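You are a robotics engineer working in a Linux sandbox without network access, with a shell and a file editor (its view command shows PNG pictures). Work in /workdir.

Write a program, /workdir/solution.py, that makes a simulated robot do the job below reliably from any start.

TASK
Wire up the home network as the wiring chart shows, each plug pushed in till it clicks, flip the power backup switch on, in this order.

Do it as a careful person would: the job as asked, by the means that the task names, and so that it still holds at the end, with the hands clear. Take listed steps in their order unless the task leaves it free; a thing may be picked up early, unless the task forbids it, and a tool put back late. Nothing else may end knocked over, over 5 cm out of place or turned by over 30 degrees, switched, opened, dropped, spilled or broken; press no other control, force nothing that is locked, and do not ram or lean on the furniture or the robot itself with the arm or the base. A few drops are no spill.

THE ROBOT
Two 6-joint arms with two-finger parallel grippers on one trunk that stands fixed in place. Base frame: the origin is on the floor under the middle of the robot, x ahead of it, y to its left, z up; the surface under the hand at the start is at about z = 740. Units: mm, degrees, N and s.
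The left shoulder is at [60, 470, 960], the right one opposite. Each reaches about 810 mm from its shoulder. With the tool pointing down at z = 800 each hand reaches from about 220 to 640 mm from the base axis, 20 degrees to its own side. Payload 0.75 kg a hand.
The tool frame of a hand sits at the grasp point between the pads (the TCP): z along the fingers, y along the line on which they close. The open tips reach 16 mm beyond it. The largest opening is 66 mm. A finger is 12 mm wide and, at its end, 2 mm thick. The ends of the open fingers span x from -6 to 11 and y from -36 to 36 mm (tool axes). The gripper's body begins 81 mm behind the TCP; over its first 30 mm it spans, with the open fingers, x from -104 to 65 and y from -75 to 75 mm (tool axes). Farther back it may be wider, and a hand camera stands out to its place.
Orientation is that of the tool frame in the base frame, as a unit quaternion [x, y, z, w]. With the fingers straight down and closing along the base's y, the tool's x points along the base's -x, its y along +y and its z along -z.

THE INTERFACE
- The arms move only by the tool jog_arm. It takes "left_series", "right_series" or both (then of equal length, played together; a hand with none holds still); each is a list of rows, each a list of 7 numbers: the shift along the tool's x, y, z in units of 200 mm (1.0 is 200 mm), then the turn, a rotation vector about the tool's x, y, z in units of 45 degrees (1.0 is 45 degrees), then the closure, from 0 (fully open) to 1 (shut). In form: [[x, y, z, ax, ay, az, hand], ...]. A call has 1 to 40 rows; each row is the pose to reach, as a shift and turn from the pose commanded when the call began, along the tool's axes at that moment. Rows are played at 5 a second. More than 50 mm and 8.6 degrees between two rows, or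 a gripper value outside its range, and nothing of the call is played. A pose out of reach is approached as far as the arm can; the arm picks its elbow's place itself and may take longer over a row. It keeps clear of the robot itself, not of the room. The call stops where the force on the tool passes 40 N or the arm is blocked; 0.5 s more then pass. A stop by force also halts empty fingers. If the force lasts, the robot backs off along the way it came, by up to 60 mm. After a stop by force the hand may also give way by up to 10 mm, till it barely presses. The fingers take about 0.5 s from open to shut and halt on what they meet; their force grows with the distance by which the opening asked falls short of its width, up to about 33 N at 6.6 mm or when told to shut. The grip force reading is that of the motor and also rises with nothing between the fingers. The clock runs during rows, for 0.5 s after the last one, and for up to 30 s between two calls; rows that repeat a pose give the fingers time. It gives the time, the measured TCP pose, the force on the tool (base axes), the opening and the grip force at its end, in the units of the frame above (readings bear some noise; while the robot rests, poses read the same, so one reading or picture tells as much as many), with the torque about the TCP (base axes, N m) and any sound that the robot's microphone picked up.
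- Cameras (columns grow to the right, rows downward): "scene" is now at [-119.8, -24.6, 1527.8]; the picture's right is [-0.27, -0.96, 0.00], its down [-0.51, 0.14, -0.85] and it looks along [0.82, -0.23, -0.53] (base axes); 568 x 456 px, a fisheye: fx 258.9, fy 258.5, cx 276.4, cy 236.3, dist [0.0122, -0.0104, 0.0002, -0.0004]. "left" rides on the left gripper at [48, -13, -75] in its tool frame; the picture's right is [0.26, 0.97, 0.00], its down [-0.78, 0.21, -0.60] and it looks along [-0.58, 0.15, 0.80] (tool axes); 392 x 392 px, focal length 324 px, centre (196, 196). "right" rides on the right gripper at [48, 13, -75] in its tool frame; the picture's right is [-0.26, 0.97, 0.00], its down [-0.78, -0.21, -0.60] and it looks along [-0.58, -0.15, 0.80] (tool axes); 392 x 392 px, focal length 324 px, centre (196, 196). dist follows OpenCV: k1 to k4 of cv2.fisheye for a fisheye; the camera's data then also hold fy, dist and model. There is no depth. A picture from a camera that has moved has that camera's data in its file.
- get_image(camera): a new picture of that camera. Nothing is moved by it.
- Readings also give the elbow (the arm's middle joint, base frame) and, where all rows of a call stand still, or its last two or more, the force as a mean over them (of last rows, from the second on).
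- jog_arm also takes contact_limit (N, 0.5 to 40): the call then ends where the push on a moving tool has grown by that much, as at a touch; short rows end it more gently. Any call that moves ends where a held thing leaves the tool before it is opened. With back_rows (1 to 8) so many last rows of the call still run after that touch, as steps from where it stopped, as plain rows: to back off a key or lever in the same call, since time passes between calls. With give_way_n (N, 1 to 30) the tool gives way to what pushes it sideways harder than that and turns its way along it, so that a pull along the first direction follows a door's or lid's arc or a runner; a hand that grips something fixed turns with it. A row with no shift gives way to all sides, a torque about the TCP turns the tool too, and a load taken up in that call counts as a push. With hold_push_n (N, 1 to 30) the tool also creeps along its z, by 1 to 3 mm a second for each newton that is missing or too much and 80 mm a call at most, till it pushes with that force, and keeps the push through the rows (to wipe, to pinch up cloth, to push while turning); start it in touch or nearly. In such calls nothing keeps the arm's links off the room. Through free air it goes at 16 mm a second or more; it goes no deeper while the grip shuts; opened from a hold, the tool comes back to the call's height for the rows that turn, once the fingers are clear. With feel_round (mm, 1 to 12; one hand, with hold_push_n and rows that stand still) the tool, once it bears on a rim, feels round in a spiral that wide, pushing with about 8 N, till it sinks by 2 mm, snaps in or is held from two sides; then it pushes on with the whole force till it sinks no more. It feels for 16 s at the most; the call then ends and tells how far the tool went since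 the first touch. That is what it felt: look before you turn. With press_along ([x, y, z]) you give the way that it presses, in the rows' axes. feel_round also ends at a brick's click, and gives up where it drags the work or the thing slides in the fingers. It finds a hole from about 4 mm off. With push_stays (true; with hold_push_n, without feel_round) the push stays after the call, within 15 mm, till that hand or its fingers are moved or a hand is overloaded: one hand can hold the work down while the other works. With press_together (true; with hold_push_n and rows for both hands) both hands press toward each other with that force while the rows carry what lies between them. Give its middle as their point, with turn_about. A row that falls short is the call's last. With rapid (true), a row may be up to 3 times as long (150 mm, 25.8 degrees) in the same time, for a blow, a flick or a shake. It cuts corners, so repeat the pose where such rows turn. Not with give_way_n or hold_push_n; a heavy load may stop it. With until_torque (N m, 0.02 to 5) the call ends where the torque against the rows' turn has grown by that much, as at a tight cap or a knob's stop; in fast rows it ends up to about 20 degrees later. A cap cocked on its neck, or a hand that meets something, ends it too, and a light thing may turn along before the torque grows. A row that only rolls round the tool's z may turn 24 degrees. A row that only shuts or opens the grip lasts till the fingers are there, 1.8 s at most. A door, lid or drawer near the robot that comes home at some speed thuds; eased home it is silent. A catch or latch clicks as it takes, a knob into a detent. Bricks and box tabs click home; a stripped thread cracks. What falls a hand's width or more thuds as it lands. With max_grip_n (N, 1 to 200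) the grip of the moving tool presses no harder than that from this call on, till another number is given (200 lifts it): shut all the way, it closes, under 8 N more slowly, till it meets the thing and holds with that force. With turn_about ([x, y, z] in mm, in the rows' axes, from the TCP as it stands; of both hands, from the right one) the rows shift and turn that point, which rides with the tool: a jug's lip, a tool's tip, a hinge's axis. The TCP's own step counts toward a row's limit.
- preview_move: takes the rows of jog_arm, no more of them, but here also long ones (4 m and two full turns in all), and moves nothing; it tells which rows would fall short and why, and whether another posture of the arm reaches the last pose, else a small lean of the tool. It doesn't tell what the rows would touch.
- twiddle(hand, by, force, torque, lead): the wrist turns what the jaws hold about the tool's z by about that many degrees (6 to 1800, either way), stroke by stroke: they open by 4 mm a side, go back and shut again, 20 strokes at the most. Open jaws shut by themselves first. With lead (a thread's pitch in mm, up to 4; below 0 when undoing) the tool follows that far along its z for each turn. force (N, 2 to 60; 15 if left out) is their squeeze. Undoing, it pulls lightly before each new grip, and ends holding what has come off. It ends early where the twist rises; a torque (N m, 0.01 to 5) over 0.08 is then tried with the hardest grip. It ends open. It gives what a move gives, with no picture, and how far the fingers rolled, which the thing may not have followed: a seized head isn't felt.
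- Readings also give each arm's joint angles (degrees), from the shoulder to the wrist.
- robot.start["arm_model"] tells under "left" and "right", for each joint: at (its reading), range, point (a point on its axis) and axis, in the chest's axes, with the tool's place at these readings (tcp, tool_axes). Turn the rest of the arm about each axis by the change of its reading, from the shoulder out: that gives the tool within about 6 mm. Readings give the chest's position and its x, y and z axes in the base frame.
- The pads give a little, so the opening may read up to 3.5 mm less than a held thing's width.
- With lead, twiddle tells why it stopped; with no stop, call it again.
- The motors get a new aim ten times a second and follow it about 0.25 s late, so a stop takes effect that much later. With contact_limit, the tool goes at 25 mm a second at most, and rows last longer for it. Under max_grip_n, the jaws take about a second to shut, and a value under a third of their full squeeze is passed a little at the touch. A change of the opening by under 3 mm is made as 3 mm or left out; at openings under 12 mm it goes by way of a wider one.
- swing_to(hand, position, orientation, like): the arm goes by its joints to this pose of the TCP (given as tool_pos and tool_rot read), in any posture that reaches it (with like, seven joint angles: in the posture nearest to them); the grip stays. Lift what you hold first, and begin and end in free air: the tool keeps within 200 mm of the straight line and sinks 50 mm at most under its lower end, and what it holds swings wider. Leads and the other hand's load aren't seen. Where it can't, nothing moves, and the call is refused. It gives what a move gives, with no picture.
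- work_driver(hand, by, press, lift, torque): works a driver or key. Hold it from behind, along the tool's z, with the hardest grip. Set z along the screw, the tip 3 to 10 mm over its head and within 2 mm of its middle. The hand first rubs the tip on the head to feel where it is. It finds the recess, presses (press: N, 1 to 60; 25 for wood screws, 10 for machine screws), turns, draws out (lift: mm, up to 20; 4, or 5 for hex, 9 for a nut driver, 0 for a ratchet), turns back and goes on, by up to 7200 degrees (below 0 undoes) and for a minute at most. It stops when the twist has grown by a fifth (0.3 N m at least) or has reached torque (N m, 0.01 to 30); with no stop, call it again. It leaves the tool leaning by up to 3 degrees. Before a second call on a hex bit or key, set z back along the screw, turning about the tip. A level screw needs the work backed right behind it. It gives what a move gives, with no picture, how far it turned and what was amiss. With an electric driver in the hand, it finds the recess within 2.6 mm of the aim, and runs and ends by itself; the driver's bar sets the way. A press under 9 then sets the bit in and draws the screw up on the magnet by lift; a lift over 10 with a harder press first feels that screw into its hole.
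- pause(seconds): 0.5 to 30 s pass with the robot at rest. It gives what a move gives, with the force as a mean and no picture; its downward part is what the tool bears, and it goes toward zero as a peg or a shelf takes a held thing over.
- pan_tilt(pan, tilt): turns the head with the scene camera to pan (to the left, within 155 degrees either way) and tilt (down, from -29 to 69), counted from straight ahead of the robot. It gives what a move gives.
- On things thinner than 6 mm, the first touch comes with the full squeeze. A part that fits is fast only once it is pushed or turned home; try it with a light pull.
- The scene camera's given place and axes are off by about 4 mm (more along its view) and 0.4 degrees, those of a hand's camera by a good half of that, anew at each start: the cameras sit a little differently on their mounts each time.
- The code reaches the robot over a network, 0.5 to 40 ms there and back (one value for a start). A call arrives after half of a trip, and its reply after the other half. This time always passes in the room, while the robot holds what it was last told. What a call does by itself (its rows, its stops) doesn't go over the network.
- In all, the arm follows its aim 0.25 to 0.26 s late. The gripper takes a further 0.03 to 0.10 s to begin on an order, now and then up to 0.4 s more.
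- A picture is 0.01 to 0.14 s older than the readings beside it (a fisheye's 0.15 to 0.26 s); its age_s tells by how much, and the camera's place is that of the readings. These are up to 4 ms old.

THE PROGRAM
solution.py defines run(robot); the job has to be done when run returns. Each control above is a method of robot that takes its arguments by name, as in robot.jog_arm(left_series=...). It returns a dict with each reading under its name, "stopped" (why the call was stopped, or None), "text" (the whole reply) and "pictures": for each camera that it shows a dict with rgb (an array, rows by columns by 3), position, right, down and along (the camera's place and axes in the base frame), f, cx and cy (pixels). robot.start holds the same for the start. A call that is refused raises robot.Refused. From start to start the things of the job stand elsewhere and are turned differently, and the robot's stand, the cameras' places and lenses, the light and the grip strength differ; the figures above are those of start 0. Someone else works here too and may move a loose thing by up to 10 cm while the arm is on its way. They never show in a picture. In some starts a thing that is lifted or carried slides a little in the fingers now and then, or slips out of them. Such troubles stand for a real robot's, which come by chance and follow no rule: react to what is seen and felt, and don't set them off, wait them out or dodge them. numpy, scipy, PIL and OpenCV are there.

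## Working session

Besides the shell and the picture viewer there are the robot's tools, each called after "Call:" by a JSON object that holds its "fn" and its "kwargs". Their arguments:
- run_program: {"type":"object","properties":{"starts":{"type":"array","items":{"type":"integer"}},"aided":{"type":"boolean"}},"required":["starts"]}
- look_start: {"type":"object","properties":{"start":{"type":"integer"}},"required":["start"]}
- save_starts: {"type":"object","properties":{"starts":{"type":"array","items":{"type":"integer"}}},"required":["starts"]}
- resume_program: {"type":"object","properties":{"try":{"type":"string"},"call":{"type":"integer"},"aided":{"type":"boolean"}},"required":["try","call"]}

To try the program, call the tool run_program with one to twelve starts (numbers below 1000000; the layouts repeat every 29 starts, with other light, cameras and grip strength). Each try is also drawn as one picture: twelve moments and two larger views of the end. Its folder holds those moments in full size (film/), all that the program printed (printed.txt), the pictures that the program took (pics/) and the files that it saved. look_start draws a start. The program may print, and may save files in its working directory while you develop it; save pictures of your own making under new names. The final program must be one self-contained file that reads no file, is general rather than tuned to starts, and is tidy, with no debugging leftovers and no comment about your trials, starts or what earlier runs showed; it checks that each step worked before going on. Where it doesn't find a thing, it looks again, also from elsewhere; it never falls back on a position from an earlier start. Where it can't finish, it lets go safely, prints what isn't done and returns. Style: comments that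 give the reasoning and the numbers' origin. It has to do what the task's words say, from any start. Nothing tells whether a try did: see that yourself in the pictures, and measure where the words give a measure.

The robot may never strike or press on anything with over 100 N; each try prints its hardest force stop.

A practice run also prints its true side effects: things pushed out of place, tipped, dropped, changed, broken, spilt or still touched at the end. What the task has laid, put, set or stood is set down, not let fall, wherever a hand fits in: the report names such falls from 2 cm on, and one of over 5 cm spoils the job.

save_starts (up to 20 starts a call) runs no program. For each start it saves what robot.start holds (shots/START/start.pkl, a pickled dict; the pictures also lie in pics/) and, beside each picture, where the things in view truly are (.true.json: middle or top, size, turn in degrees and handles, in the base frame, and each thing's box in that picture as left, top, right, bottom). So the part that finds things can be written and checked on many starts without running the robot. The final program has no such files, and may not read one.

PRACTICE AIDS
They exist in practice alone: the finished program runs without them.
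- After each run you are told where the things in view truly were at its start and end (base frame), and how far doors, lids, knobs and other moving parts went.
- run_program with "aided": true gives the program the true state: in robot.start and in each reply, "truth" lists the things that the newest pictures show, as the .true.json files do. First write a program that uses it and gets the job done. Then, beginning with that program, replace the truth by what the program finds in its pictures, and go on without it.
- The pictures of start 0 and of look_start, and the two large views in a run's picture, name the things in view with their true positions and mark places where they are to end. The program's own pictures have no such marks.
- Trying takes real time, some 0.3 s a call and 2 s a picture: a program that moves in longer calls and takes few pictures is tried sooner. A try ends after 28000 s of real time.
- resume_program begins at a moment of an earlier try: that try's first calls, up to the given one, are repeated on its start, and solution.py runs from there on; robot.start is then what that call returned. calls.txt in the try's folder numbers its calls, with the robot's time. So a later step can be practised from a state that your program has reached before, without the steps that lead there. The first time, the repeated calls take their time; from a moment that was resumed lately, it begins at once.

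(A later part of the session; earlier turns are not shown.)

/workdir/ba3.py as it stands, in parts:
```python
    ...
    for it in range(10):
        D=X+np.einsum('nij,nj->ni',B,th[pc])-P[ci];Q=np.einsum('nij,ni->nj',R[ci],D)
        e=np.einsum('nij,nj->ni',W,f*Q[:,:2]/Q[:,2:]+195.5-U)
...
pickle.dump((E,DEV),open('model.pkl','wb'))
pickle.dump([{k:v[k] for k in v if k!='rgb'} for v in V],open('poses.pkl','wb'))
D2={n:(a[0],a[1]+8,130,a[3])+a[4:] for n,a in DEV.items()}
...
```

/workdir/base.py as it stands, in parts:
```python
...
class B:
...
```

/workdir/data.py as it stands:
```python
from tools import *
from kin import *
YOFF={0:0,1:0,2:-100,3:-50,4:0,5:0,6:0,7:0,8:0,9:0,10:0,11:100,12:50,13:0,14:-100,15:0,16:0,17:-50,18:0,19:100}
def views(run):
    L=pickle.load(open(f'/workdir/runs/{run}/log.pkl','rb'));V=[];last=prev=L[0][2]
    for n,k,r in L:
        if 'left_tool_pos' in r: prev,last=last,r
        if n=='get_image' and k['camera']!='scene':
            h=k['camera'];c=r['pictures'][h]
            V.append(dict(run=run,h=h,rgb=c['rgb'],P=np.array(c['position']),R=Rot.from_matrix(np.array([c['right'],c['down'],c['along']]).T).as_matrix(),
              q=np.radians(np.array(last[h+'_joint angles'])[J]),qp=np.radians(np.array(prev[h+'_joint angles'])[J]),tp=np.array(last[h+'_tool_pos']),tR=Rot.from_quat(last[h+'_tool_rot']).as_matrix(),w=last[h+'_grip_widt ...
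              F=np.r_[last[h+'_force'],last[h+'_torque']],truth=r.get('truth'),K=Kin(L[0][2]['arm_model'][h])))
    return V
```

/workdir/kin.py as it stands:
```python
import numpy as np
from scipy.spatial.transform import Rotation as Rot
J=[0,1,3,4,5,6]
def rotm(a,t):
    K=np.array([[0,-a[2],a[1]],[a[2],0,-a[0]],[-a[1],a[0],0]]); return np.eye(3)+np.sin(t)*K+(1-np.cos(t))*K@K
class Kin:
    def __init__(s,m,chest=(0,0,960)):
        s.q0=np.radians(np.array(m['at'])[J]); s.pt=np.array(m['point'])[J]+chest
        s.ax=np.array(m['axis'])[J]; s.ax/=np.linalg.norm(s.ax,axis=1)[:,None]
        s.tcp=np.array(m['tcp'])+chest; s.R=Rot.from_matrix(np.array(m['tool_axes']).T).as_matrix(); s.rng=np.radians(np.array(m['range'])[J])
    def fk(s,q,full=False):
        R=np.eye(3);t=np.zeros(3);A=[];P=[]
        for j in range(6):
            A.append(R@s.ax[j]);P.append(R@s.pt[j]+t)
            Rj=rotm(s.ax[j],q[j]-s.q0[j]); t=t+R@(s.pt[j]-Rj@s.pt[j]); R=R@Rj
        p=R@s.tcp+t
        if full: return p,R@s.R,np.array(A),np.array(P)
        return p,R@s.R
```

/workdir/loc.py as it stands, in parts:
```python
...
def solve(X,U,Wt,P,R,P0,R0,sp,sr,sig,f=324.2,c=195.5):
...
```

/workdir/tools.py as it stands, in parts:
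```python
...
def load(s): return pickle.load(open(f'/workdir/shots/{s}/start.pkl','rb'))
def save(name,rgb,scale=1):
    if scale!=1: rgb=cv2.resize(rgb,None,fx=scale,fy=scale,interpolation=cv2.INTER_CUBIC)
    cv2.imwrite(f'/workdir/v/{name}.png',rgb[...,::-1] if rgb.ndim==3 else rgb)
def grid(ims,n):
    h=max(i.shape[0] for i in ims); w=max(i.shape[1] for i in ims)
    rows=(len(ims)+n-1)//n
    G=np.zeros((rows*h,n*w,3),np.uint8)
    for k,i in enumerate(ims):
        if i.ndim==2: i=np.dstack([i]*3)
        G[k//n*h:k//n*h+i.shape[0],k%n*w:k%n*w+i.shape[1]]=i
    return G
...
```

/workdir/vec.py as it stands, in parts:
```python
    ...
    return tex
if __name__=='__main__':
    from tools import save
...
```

View /workdir/v/a.png

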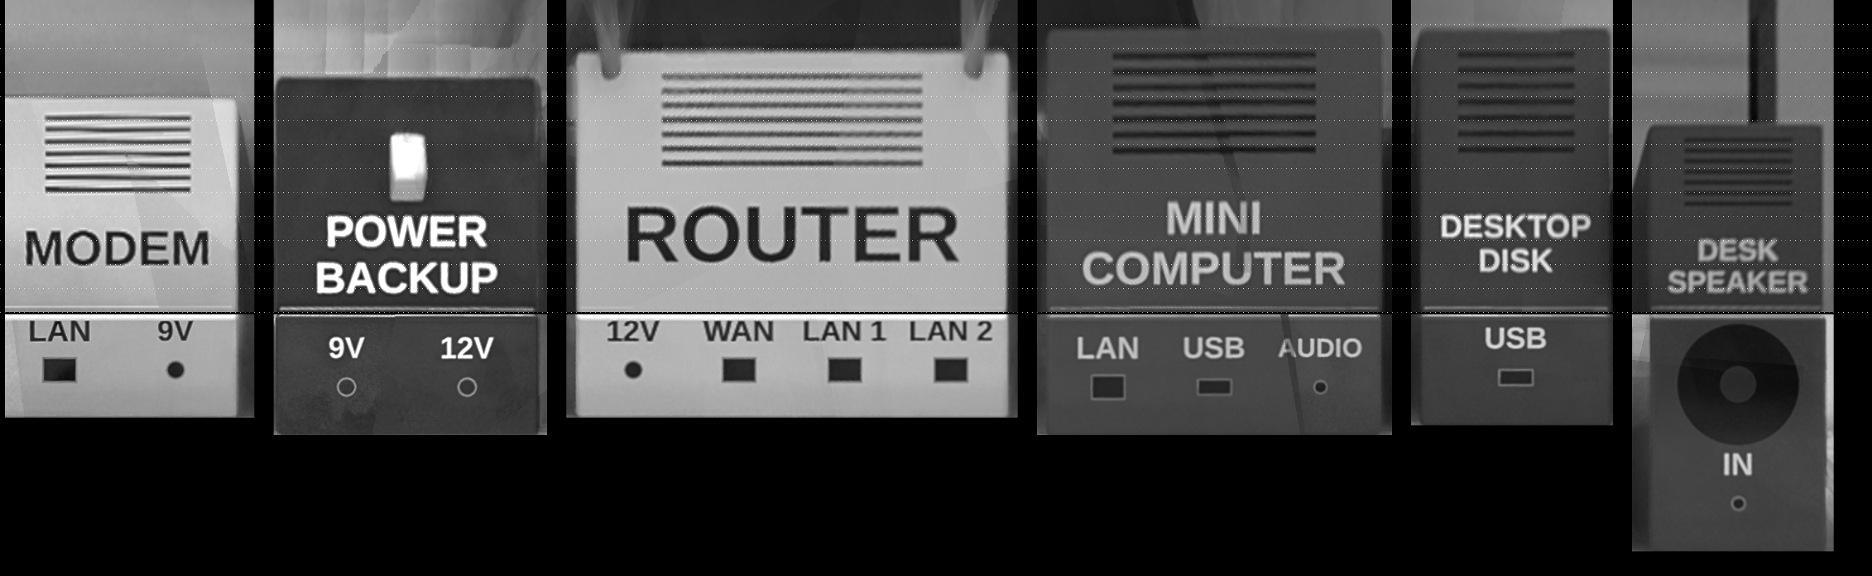

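```bash
cd /workdir; cat > kfit.py <<'E'
from data import *
np.set_printoptions(precision=2,suppress=True,linewidth=170)
V=[v for v in pickle.load(open('poses.pkl','rb')) if v['n']>35]
groups=sorted({(v['run'],v['h']) for v in V})
def feats(v):
    p,R,A,Pt=v['K'].fk(v['q'],True);c=v['P']
    Jc=np.r_[np.cross(A,c-Pt).T,A.T]*np.pi/180   # per degree
    # gravity torque of lumped masses (N m)
    ms=[(1.2,(Pt[1]+Pt[2])/2,1),(1.0,(Pt[2]+Pt[4])/2,2),(.4,Pt[4],3),(.9,Pt[5]*.6+p*.4,5)]
    tq=np.array([sum(m*9.81e-3*np.cross(x-Pt[j],[0,0,-1])@A[j] for m,x,l in ms if l>=j) for j in range(6)])
    mount=np.zeros((6,6));mount[:3,:3]=R;mount[3:,3:]=R*np.pi/180
    Jt=np.r_[np.cross(A,p-Pt).T/1000,A.T];fr=Jt.T@v['F']
    return Jc,tq,mount,np.clip((v['q']-v['qp'])*57.3/1.0,-1,1),fr
for v in V:
    v['f']=feats(v);v['y']=np.r_[v['Pe']-v['P0'],Rot.from_matrix(v['Re']@v['R'].T).as_rotvec()]
def fit(mode,floor=(.3,.1),show=True):
    names=[];sig=[]
    def add(n,s): names.append(n);sig.extend(s)
    rows=[]
    for v in V:
        Jc,tq,mount,dr,fr=v['f'];g=groups.index((v['run'],v['h']));q=v['q']
        loc=[(Jc,[3]*6),(mount,[2.5]*3+[.3]*3)]
        if 'sag' in mode: loc.append((Jc*tq,[.5]*6))
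        if 'gsign' in mode: loc.append((Jc*np.tanh(tq/.1),[.5]*6))
        if 'back' in mode: loc.append((Jc*dr,[.5]*6))
        if 'fr' in mode: loc.append((Jc*fr,[.5]*6))
        if 'gain' in mode: loc.append((Jc*q,[1]*6))
        if 'sin' in mode: loc+=[(Jc*np.sin(q),[1]*6),(Jc*np.cos(q),[1]*6)]
        if 'sin2' in mode: loc+=[(Jc*np.sin(2*q),[1]*6),(Jc*np.cos(2*q),[1]*6)]
        if 'base' in mode:
            sh=v['P']-v['K'].pt[0];B=np.zeros((6,6));B[:3,:3]=np.eye(3);B[3:,3:]=np.eye(3)*np.pi/180;B[:3,3:]=np.cross(np.eye(3),sh).T*np.pi/180
            loc.append((B,[2]*3+[.5]*3))
        Lc=np.hstack([a for a,b in loc]);k=Lc.shape[1]
        A=np.zeros((6,4+k*len(groups)));A[:3,:3]=np.eye(3);A[:3,3]=v['Pe']/100;A[:,4+g*k:4+g*k+k]=Lc
        C=np.linalg.inv(v['I']+np.diag([1e-3]*3+[10]*3))*1.5+np.diag([floor[0]**2]*3+[np.radians(floor[1])**2]*3)
        rows.append((A,np.linalg.cholesky(np.linalg.inv(C)).T))
    sig=np.r_[10,10,10,2,np.tile(np.concatenate([b for a,b in loc]),len(groups))]
    A=np.array([a for a,w in rows]);W=np.array([w for a,w in rows]);y=np.array([v['y'] for v in V]);w=np.ones(len(V))
    for it in range(8):
        M=((W@A)*w[:,None,None]).reshape(-1,A.shape[2]);b=(np.einsum('nij,nj->ni',W,y)*w[:,None]).ravel()
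        x=np.linalg.solve(M.T@M+np.diag(sig**-2.),M.T@b);r=y-A@x;c=(np.einsum('nij,nj->ni',W,r)**2).sum(1);w=1/np.sqrt(1+c/15)
    rr=r*[1,1,1,57.3,57.3,57.3]
    print(mode,'chi',np.median(c),'mad',1.48*np.median(np.abs(rr),0),'glob',x[:4])
    if show:
        for g,n in enumerate(groups): print(n,x[4+g*k:4+g*k+k].reshape(-1,6).round(2).tolist())
    return rr
if __name__=='__main__':
    for m in([],['sag'],['back'],['fr'],['gsign'],['gain'],['base'],['sag','back'],['sag','fr'],['sag','back','gsign'],['sag','back','gain'],['sag','back','base'],['sag','back','sin'],['sag','back','sin','sin2']): fit(m,show=False)
    fit(['sag','back'])
E
python3 kfit.py
```

```text
[] chi 2.4198905025945585 mad [0.87 0.7  1.22 0.1  0.35 0.14] glob [ 0.61  1.52 -5.48  0.38]
['sag'] chi 1.8963678334810654 mad [0.74 0.72 1.07 0.11 0.29 0.14] glob [-0.27  1.38 -3.85  0.35]
['back'] chi 2.138495464840263 mad [0.84 0.72 1.13 0.1  0.34 0.13] glob [ 0.71  1.51 -5.67  0.4 ]
['fr'] chi 2.295498762198743 mad [0.85 0.65 1.14 0.1  0.34 0.13] glob [ 0.54  1.48 -5.45  0.39]
['gsign'] chi 2.3051576090980284 mad [0.84 0.69 1.19 0.1  0.34 0.14] glob [ 0.62  1.54 -5.47  0.38]
['gain'] chi 1.7564891583001123 mad [0.62 0.69 0.98 0.1  0.29 0.14] glob [-0.71  1.62 -3.62  0.32]
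['base'] chi 0.721312036797533 mad [0.43 0.55 0.58 0.07 0.15 0.12] glob [ 0.02  1.1  -3.72  0.42]
['sag', 'back'] chi 1.8387330406812499 mad [0.74 0.71 1.07 0.11 0.28 0.14] glob [-0.09  1.37 -4.15  0.35]
['sag', 'fr'] chi 1.8614807762795187 mad [0.72 0.73 1.02 0.1  0.27 0.14] glob [-0.33  1.35 -3.74  0.35]
['sag', 'back', 'gsign'] chi 1.8555925703958387 mad [0.74 0.73 1.05 0.11 0.28 0.14] glob [-0.12  1.39 -4.05  0.35]
['sag', 'back', 'gain'] chi 1.4269081857991117 mad [0.58 0.67 0.96 0.1  0.28 0.13] glob [-0.68  1.65 -3.81  0.34]
['sag', 'back', 'base'] chi 0.603354804014539 mad [0.39 0.54 0.56 0.07 0.16 0.12] glob [-0.23  1.07 -3.39  0.38]
['sag', 'back', 'sin'] chi 1.4478778779010382 mad [0.59 0.65 0.88 0.1  0.28 0.13] glob [-0.78  1.64 -3.87  0.41]
['sag', 'back', 'sin', 'sin2'] chi 1.407869756436994 mad [0.59 0.63 0.89 0.1  0.27 0.13] glob [-0.79  1.66 -3.94  0.43]
['sag', 'back'] chi 1.8387330406812499 mad [0.74 0.71 1.07 0.11 0.28 0.14] glob [-0.09  1.37 -4.15  0.35]
('006_start1', 'left') [[1.12, 1.17, -0.99, -4.37, 1.05, -2.56], [-0.22, -2.19, 0.23, -0.23, 0.01, 0.06], [0.0, -0.01, 0.04, -0.14, -0.26, -0.0], [0.0, -0.03, 0.0, -0.02, -0.02, -0.04]]
('006_start1', 'right') [[0.49, 1.17, -0.68, -2.84, 1.33, 0.21], [0.68, 3.21, -0.22, 0.13, 0.16, -0.04], [0.0, -0.04, -0.03, 0.19, 0.24, -0.0], [-0.01, -0.01, 0.0, -0.02, 0.02, -0.05]]
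('006_start14', 'left') [[1.72, 0.2, 0.23, -4.2, -0.77, 4.79], [1.81, -2.03, -3.69, -0.02, 0.11, -0.03], [0.0, 0.0, -0.06, 0.24, 0.25, 0.0], [0.01, 0.01, -0.0, 0.0, 0.01, 0.05]]
('006_start14', 'right') [[0.61, 0.55, -0.22, -2.49, 0.32, 0.92], [1.27, 2.95, -2.26, -0.01, 0.35, -0.03], [0.0, -0.0, -0.03, -0.08, 0.0, -0.0], [0.0, -0.01, 0.0, -0.0, -0.0, 0.01]]
('006_start4', 'left') [[0.24, 0.31, -0.21, -0.34, -0.02, -0.51], [1.0, -1.37, -3.46, 0.0, 0.04, 0.02], [0.0, -0.0, -0.01, 0.04, -0.04, -0.0], [0.02, -0.0, -0.01, -0.0, 0.0, 0.02]]
('006_start4', 'right') [[0.82, -0.04, 0.4, -1.68, -0.59, 2.01], [-0.57, -1.2, 3.36, -0.08, -0.03, 0.03], [0.0, -0.01, -0.06, 0.31, 0.29, -0.0], [0.03, 0.0, -0.02, -0.01, -0.0, 0.01]]
('006_start7', 'left') [[-0.57, 0.67, -0.5, 1.22, 0.75, -0.83], [1.57, 0.73, 0.9, 0.21, -0.24, -0.0], [0.0, -0.03, 0.03, -0.03, 0.03, -0.0], [-0.0, -0.0, 0.0, -0.02, -0.01, 0.0]]
('006_start7', 'right') [[-0.71, -0.69, 1.35, 4.14, -2.6, 1.35], [-1.48, -6.5, -0.12, -0.55, -0.13, 0.07], [0.0, -0.0, -0.07, 0.51, -0.04, -0.0], [0.03, 0.02, -0.04, 0.11, 0.03, 0.01]]
```

```bash
cd /workdir; cat > kfit2.py <<'E'
from kfit import *
from scipy.optimize import least_squares
def model(v,x,ext=None):
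    q=v['q']+np.radians(x[:6])
    if ext is not None: q=q+np.radians(ext*v['f'][1])
    p0,R0=v['K'].fk(v['q']);p,R=v['K'].fk(q);Rb=Rot.from_rotvec(np.radians(x[15:18])).as_matrix();sh=v['K'].pt[0]
    c=R0.T@(v['P']-p0)+x[6:9];Rc=Rot.from_rotvec(np.radians(x[9:12])).as_matrix()@R0.T@v['R']
    return Rb@(p+R@c-sh)+sh+x[12:15],Rb@R@Rc
for v in V:
    C=np.linalg.inv(v['I']+np.diag([1e-3]*3+[10]*3))*1.5+np.diag([.3**2]*3+[np.radians(.07)**2]*3);v['W']=np.linalg.cholesky(np.linalg.inv(C)).T
sig=np.array([3]*6+[2.5]*3+[.3]*3+[2]*3+[1]*3+[1]*6)
for sag in(0,1):
  for g in groups:
    U=[v for v in V if (v['run'],v['h'])==g]
    def res(x,raw=False):
        o=[]
        for v in U:
            P,R=model(v,x,x[18:]*sag);e=np.r_[v['Pe']*.996+[0,-1,3.5]+v['P']-v['P0']-P,Rot.from_matrix(v['Re']@R.T).as_rotvec()]
            o.append(e*[1,1,1,57.3,57.3,57.3] if raw else v['W']@e)
        return np.array(o) if raw else np.r_[np.ravel(o),x/sig]
    s=least_squares(res,np.zeros(24),loss='soft_l1',max_nfev=12)
    print(g,s.x.reshape(-1,6).round(1).tolist()[:3],(s.x[18:]*sag).round(2),round(s.cost/len(U),2),1.48*np.median(np.abs(res(s.x,True)),0))
print(np.mean([np.abs(v['f'][1]) for v in V],0))
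E
time python3 kfit2.py
```

```text
('006_start1', 'left') [[1.2, 0.2, 0.3, -4.3, 0.9, -3.2], [1.2, -0.5, 1.3, 0.0, -0.2, -1.0], [6.1, -2.3, 0.0, 0.3, -0.0, -0.3]] [0. 0. 0. 0. 0. 0.] 0.83 [0.57 0.77 0.67 0.11 0.25 0.14]
('006_start1', 'right') [[0.6, -0.8, 0.1, -2.9, 1.5, 0.1], [2.9, 1.8, 0.4, 0.0, -0.1, 0.2], [5.6, 2.9, 0.3, -0.4, 0.9, 0.1]] [0. 0. 0. 0. 0. 0.] 0.61 [0.42 0.5  0.69 0.08 0.16 0.13]
('006_start14', 'left') [[1.0, -0.3, 0.2, -4.5, -0.8, 3.0], [0.8, -0.8, -0.4, -0.1, 0.4, -2.3], [-0.2, -0.5, 0.0, 0.3, -0.0, -1.0]] [0. 0. 0. 0. 0. 0.] 2.98 [1.51 1.38 1.26 0.2  0.52 0.15]
('006_start14', 'right') [[0.6, -0.1, 0.1, -2.6, 0.3, 1.0], [1.9, 1.8, -1.8, -0.1, 0.2, -0.0], [2.1, 2.2, 0.8, -0.3, 0.4, 0.1]] [0. 0. 0. 0. 0. 0.] 0.45 [0.44 0.6  0.72 0.07 0.14 0.15]
('006_start4', 'left') [[0.2, 0.2, -0.3, -0.3, -0.0, -0.5], [0.8, -1.6, -3.4, -0.0, 0.0, 0.0], [-0.8, 0.3, -0.5, 0.0, 0.1, -0.0]] [0. 0. 0. 0. 0. 0.] 0.41 [0.34 0.52 0.54 0.06 0.12 0.09]
('006_start4', 'right') [[0.4, -0.9, -0.1, -1.8, -0.3, 2.8], [-0.2, -2.6, 1.6, -0.0, -0.2, -1.0], [-2.3, 2.9, -0.9, -0.3, 1.1, 0.0]] [0. 0. 0. 0. 0. 0.] 0.52 [0.4  0.49 0.66 0.05 0.19 0.09]
('006_start7', 'left') [[-0.3, 0.0, 0.0, 1.2, 0.7, -0.6], [2.1, 0.5, 0.9, 0.1, -0.3, -0.0], [3.3, 1.4, -0.4, -0.1, 0.2, 0.0]] [0. 0. 0. 0. 0. 0.] 0.43 [0.36 0.58 0.54 0.08 0.16 0.1 ]
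('006_start7', 'right') [[-0.7, -0.4, -0.2, 4.2, -2.5, 0.8], [-3.3, -2.0, 0.3, -0.1, -0.2, -0.0], [-8.4, -3.6, -0.5, 0.1, 0.8, -0.5]] [0. 0. 0. 0. 0. 0.] 0.99 [0.4  0.46 0.55 0.07 0.15 0.13]
('006_start1', 'left') [[0.8, 1.2, -0.5, -4.3, 0.9, -1.9], [0.8, -0.2, 0.8, -0.0, -0.1, 0.5], [2.8, -1.4, 0.2, 0.2, -0.3, -0.6]] [-0.   -0.03  0.06  0.01 -0.12  0.  ] 0.95 [0.52 0.72 1.   0.08 0.25 0.16]
('006_start1', 'right') [[0.6, -0.7, 0.1, -2.9, 1.5, 0.3], [3.0, 1.5, 0.0, 0.0, -0.0, 0.0], [5.5, 2.9, 0.1, -0.4, 0.9, 0.1]] [-0.   -0.   -0.01 -0.15 -0.14 -0.  ] 0.56 [0.47 0.52 0.59 0.08 0.13 0.13]
('006_start14', 'left') [[1.0, -0.1, 0.3, -4.2, -0.8, 2.9], [0.6, -1.0, -0.4, -0.2, 0.2, -1.9], [-0.2, -0.7, 0.1, -0.0, 0.2, -0.9]] [-0.   -0.02  0.    0.2   0.66  0.  ] 3.03 [1.15 1.8  1.8  0.19 0.16 0.28]
('006_start14', 'right') [[0.6, -0.0, 0.1, -2.5, 0.3, 1.0], [1.8, 1.7, -1.7, -0.2, 0.2, -0.0], [1.9, 2.2, 1.0, -0.3, 0.4, 0.1]] [ 0.   -0.   -0.02 -0.01  0.04 -0.  ] 0.41 [0.37 0.53 0.71 0.08 0.14 0.14]
('006_start4', 'left') [[0.2, -0.1, 0.1, -0.3, -0.3, -0.2], [0.2, -0.0, -0.2, -0.1, 0.1, 0.2], [-0.1, 0.0, 0.1, 0.1, -0.1, -0.2]] [0.   0.01 0.02 0.08 0.32 0.  ] 1.31 [0.65 0.94 1.11 0.09 0.31 0.14]
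('006_start4', 'right') [[0.5, -1.2, 0.2, -1.8, -0.3, 2.4], [-0.4, -2.4, 1.6, 0.0, -0.2, -0.6], [-2.0, 2.9, -1.3, -0.3, 1.2, 0.0]] [-0.    0.01 -0.04 -0.06  0.11 -0.  ] 0.41 [0.4  0.62 0.66 0.05 0.2  0.09]
('006_start7', 'left') [[-0.3, 0.2, -0.1, 1.2, 0.7, -0.7], [2.1, 0.5, 1.0, 0.1, -0.3, -0.0], [3.1, 1.4, -0.1, -0.1, 0.1, 0.0]] [-0.   -0.01  0.01  0.04  0.   -0.  ] 0.42 [0.34 0.56 0.53 0.07 0.14 0.11]
('006_start7', 'right') [[-0.5, -0.8, 0.0, 3.6, -1.9, 0.5], [0.2, -0.5, -0.2, -0.6, -0.1, 1.0], [-0.4, -0.5, -0.0, 0.6, 0.2, -0.5]] [ 0.    0.05  0.11  1.12 -0.7  -0.  ] 7.73 [1.71 2.67 1.9  0.32 0.35 0.51]
[ 0.   10.2   4.77  0.23  0.2   0.  ]
real	1m6.800s
user	1m6.766s
sys	0m0.096s
```

```bash
cd /workdir; cat > t1.py <<'E'
from data import *
from loc import *
np.set_printoptions(precision=2,suppress=True,linewidth=170)
PV=pickle.load(open('poses.pkl','rb'));allv={}
for r in('006_start1','006_start4','006_start7','006_start14'): allv[r]=views(r)
fm=pickle.load(open('sfm0.pkl','rb'))[4]
for v in PV: v['rgb']=[u for u in allv[v['run']] if np.allclose(u['P'],v['P'])][0]['rgb']
# profile of the front plane below the router, by viewing slope
rows=[]
for v in PV:
    if v['n']<60: continue
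    P,R=v['Pe'],v['Re']
    Z,Y=np.meshgrid(np.arange(25,-15,-.2),np.arange(-80,80,1.),indexing='ij');Q=(np.dstack([0*Z,Y,Z])-P)@R;uv=(324.2*Q[...,:2]/Q[...,2:]+195.5).astype(np.float32)
    ok=(cv2.remap(1-cv2.dilate(fm[v['h']],np.ones((15,15))),uv[...,0],uv[...,1],0)>0).all(0)
    if ok.sum()<30: continue
    im=cv2.remap(v['rgb'],uv[...,0],uv[...,1],1)[:,ok];pr=np.median(im,1);rows.append((P[2]/-P[0],pr/np.median(pr)*90))
rows.sort(key=lambda a:a[0]);im=np.zeros((200,800,3),np.uint8)
for s,pr in rows: u=int(s*300);im[:,u:u+6]=pr.clip(0,255)[:,None]
im[::25,::4]=(0,255,0);im[:,::150]=(0,255,0)
c=[v for v in PV if v['Pe'][1]>290 and v['n']>40 and v['Pe'][2]<130][:2]+[v for v in PV if v['Pe'][1]<-400 and v['n']>30 and v['Pe'][2]<130][:2]
save('a',np.vstack([cv2.resize(im,(1568,600)),grid([v['rgb'][::-1,::-1] for v in c],4)]))
E
python3 t1.py
```

```text
(no output)
```

View /workdir/v/a.png

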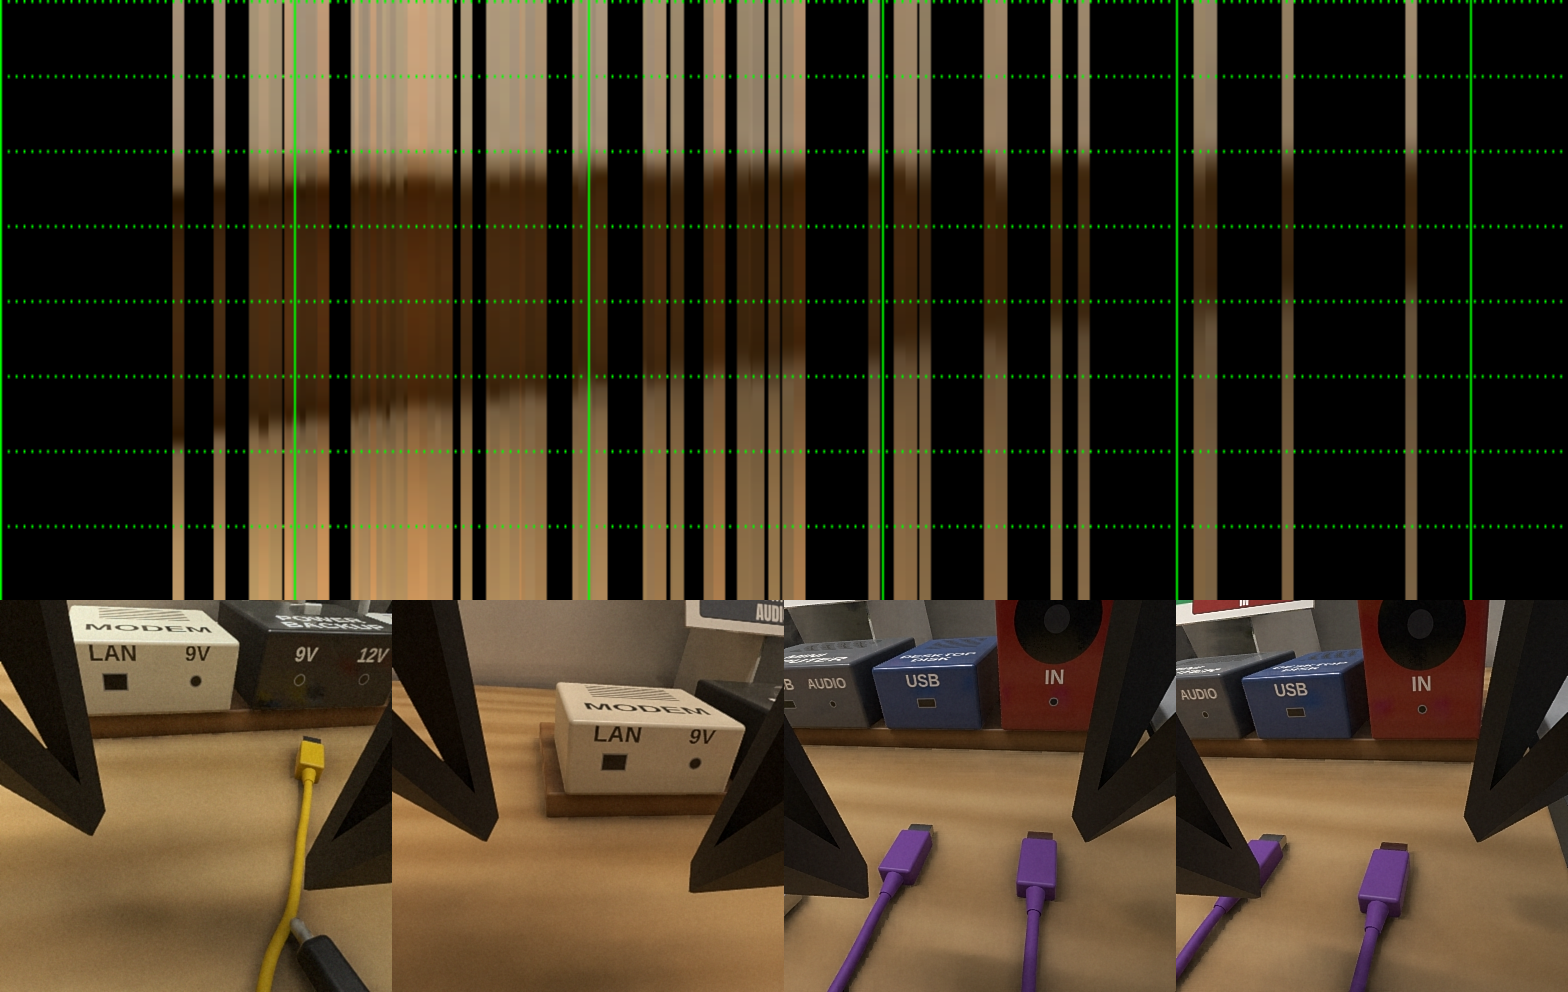

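```bash
cd /workdir; cat > t1.py <<'E'
from data import *
V=views('006_start7')
ims=[]
for i in(44,47,49,51,96,103):
    v=V[i];print(v['h'],v['w'],v['tR'].T@(v['P']-v['tp']),(v['tR'].T@v['R']).T.round(4).tolist());im=(255*(v['rgb']/255)**.55).astype(np.uint8);im=cv2.resize(im,None,fx=1.6,fy=1.6,interpolation=cv2.INTER_CUBIC)
    for k in range(0,392,50):
        u=int((k+.5)*1.6);cv2.putText(im,str(k),(u,10),0,.35,(0,255,0));cv2.putText(im,str(k),(0,u),0,.35,(0,255,0));im[u,::8]=(0,255,0);im[::8,u]=(0,255,0)
    ims.append(im)
save('a',grid(ims,3))
E
python3 t1.py
```

```text
left 66.0 [ 48.02835187 -12.81419228 -74.63440154] [[0.2552, 0.9669, -0.0006], [-0.7756, 0.2043, -0.5972], [-0.5773, 0.1529, 0.8021]]
left 33.0 [ 48.08727911 -12.5233824  -74.831534  ] [[0.2539, 0.9672, -0.0005], [-0.7754, 0.2032, -0.5979], [-0.5782, 0.1522, 0.8016]]
left 20.0 [ 48.04774131 -12.87641744 -74.73220476] [[0.2551, 0.9669, -0.0017], [-0.7753, 0.2035, -0.5979], [-0.5778, 0.1539, 0.8015]]
left 0.0 [ 47.59914427 -12.94409248 -74.81378171] [[0.2544, 0.9671, -0.0017], [-0.7758, 0.203, -0.5974], [-0.5774, 0.1533, 0.8019]]
right 66.0 [ 47.95540209  11.77821608 -75.50816536] [[-0.2579, 0.9662, -0.0025], [-0.7751, -0.2085, -0.5965], [-0.5768, -0.1519, 0.8026]]
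right 0.0 [ 47.70834898  12.19431878 -75.6496664 ] [[-0.2587, 0.966, -0.0006], [-0.775, -0.2079, -0.5969], [-0.5767, -0.1539, 0.8023]]
```

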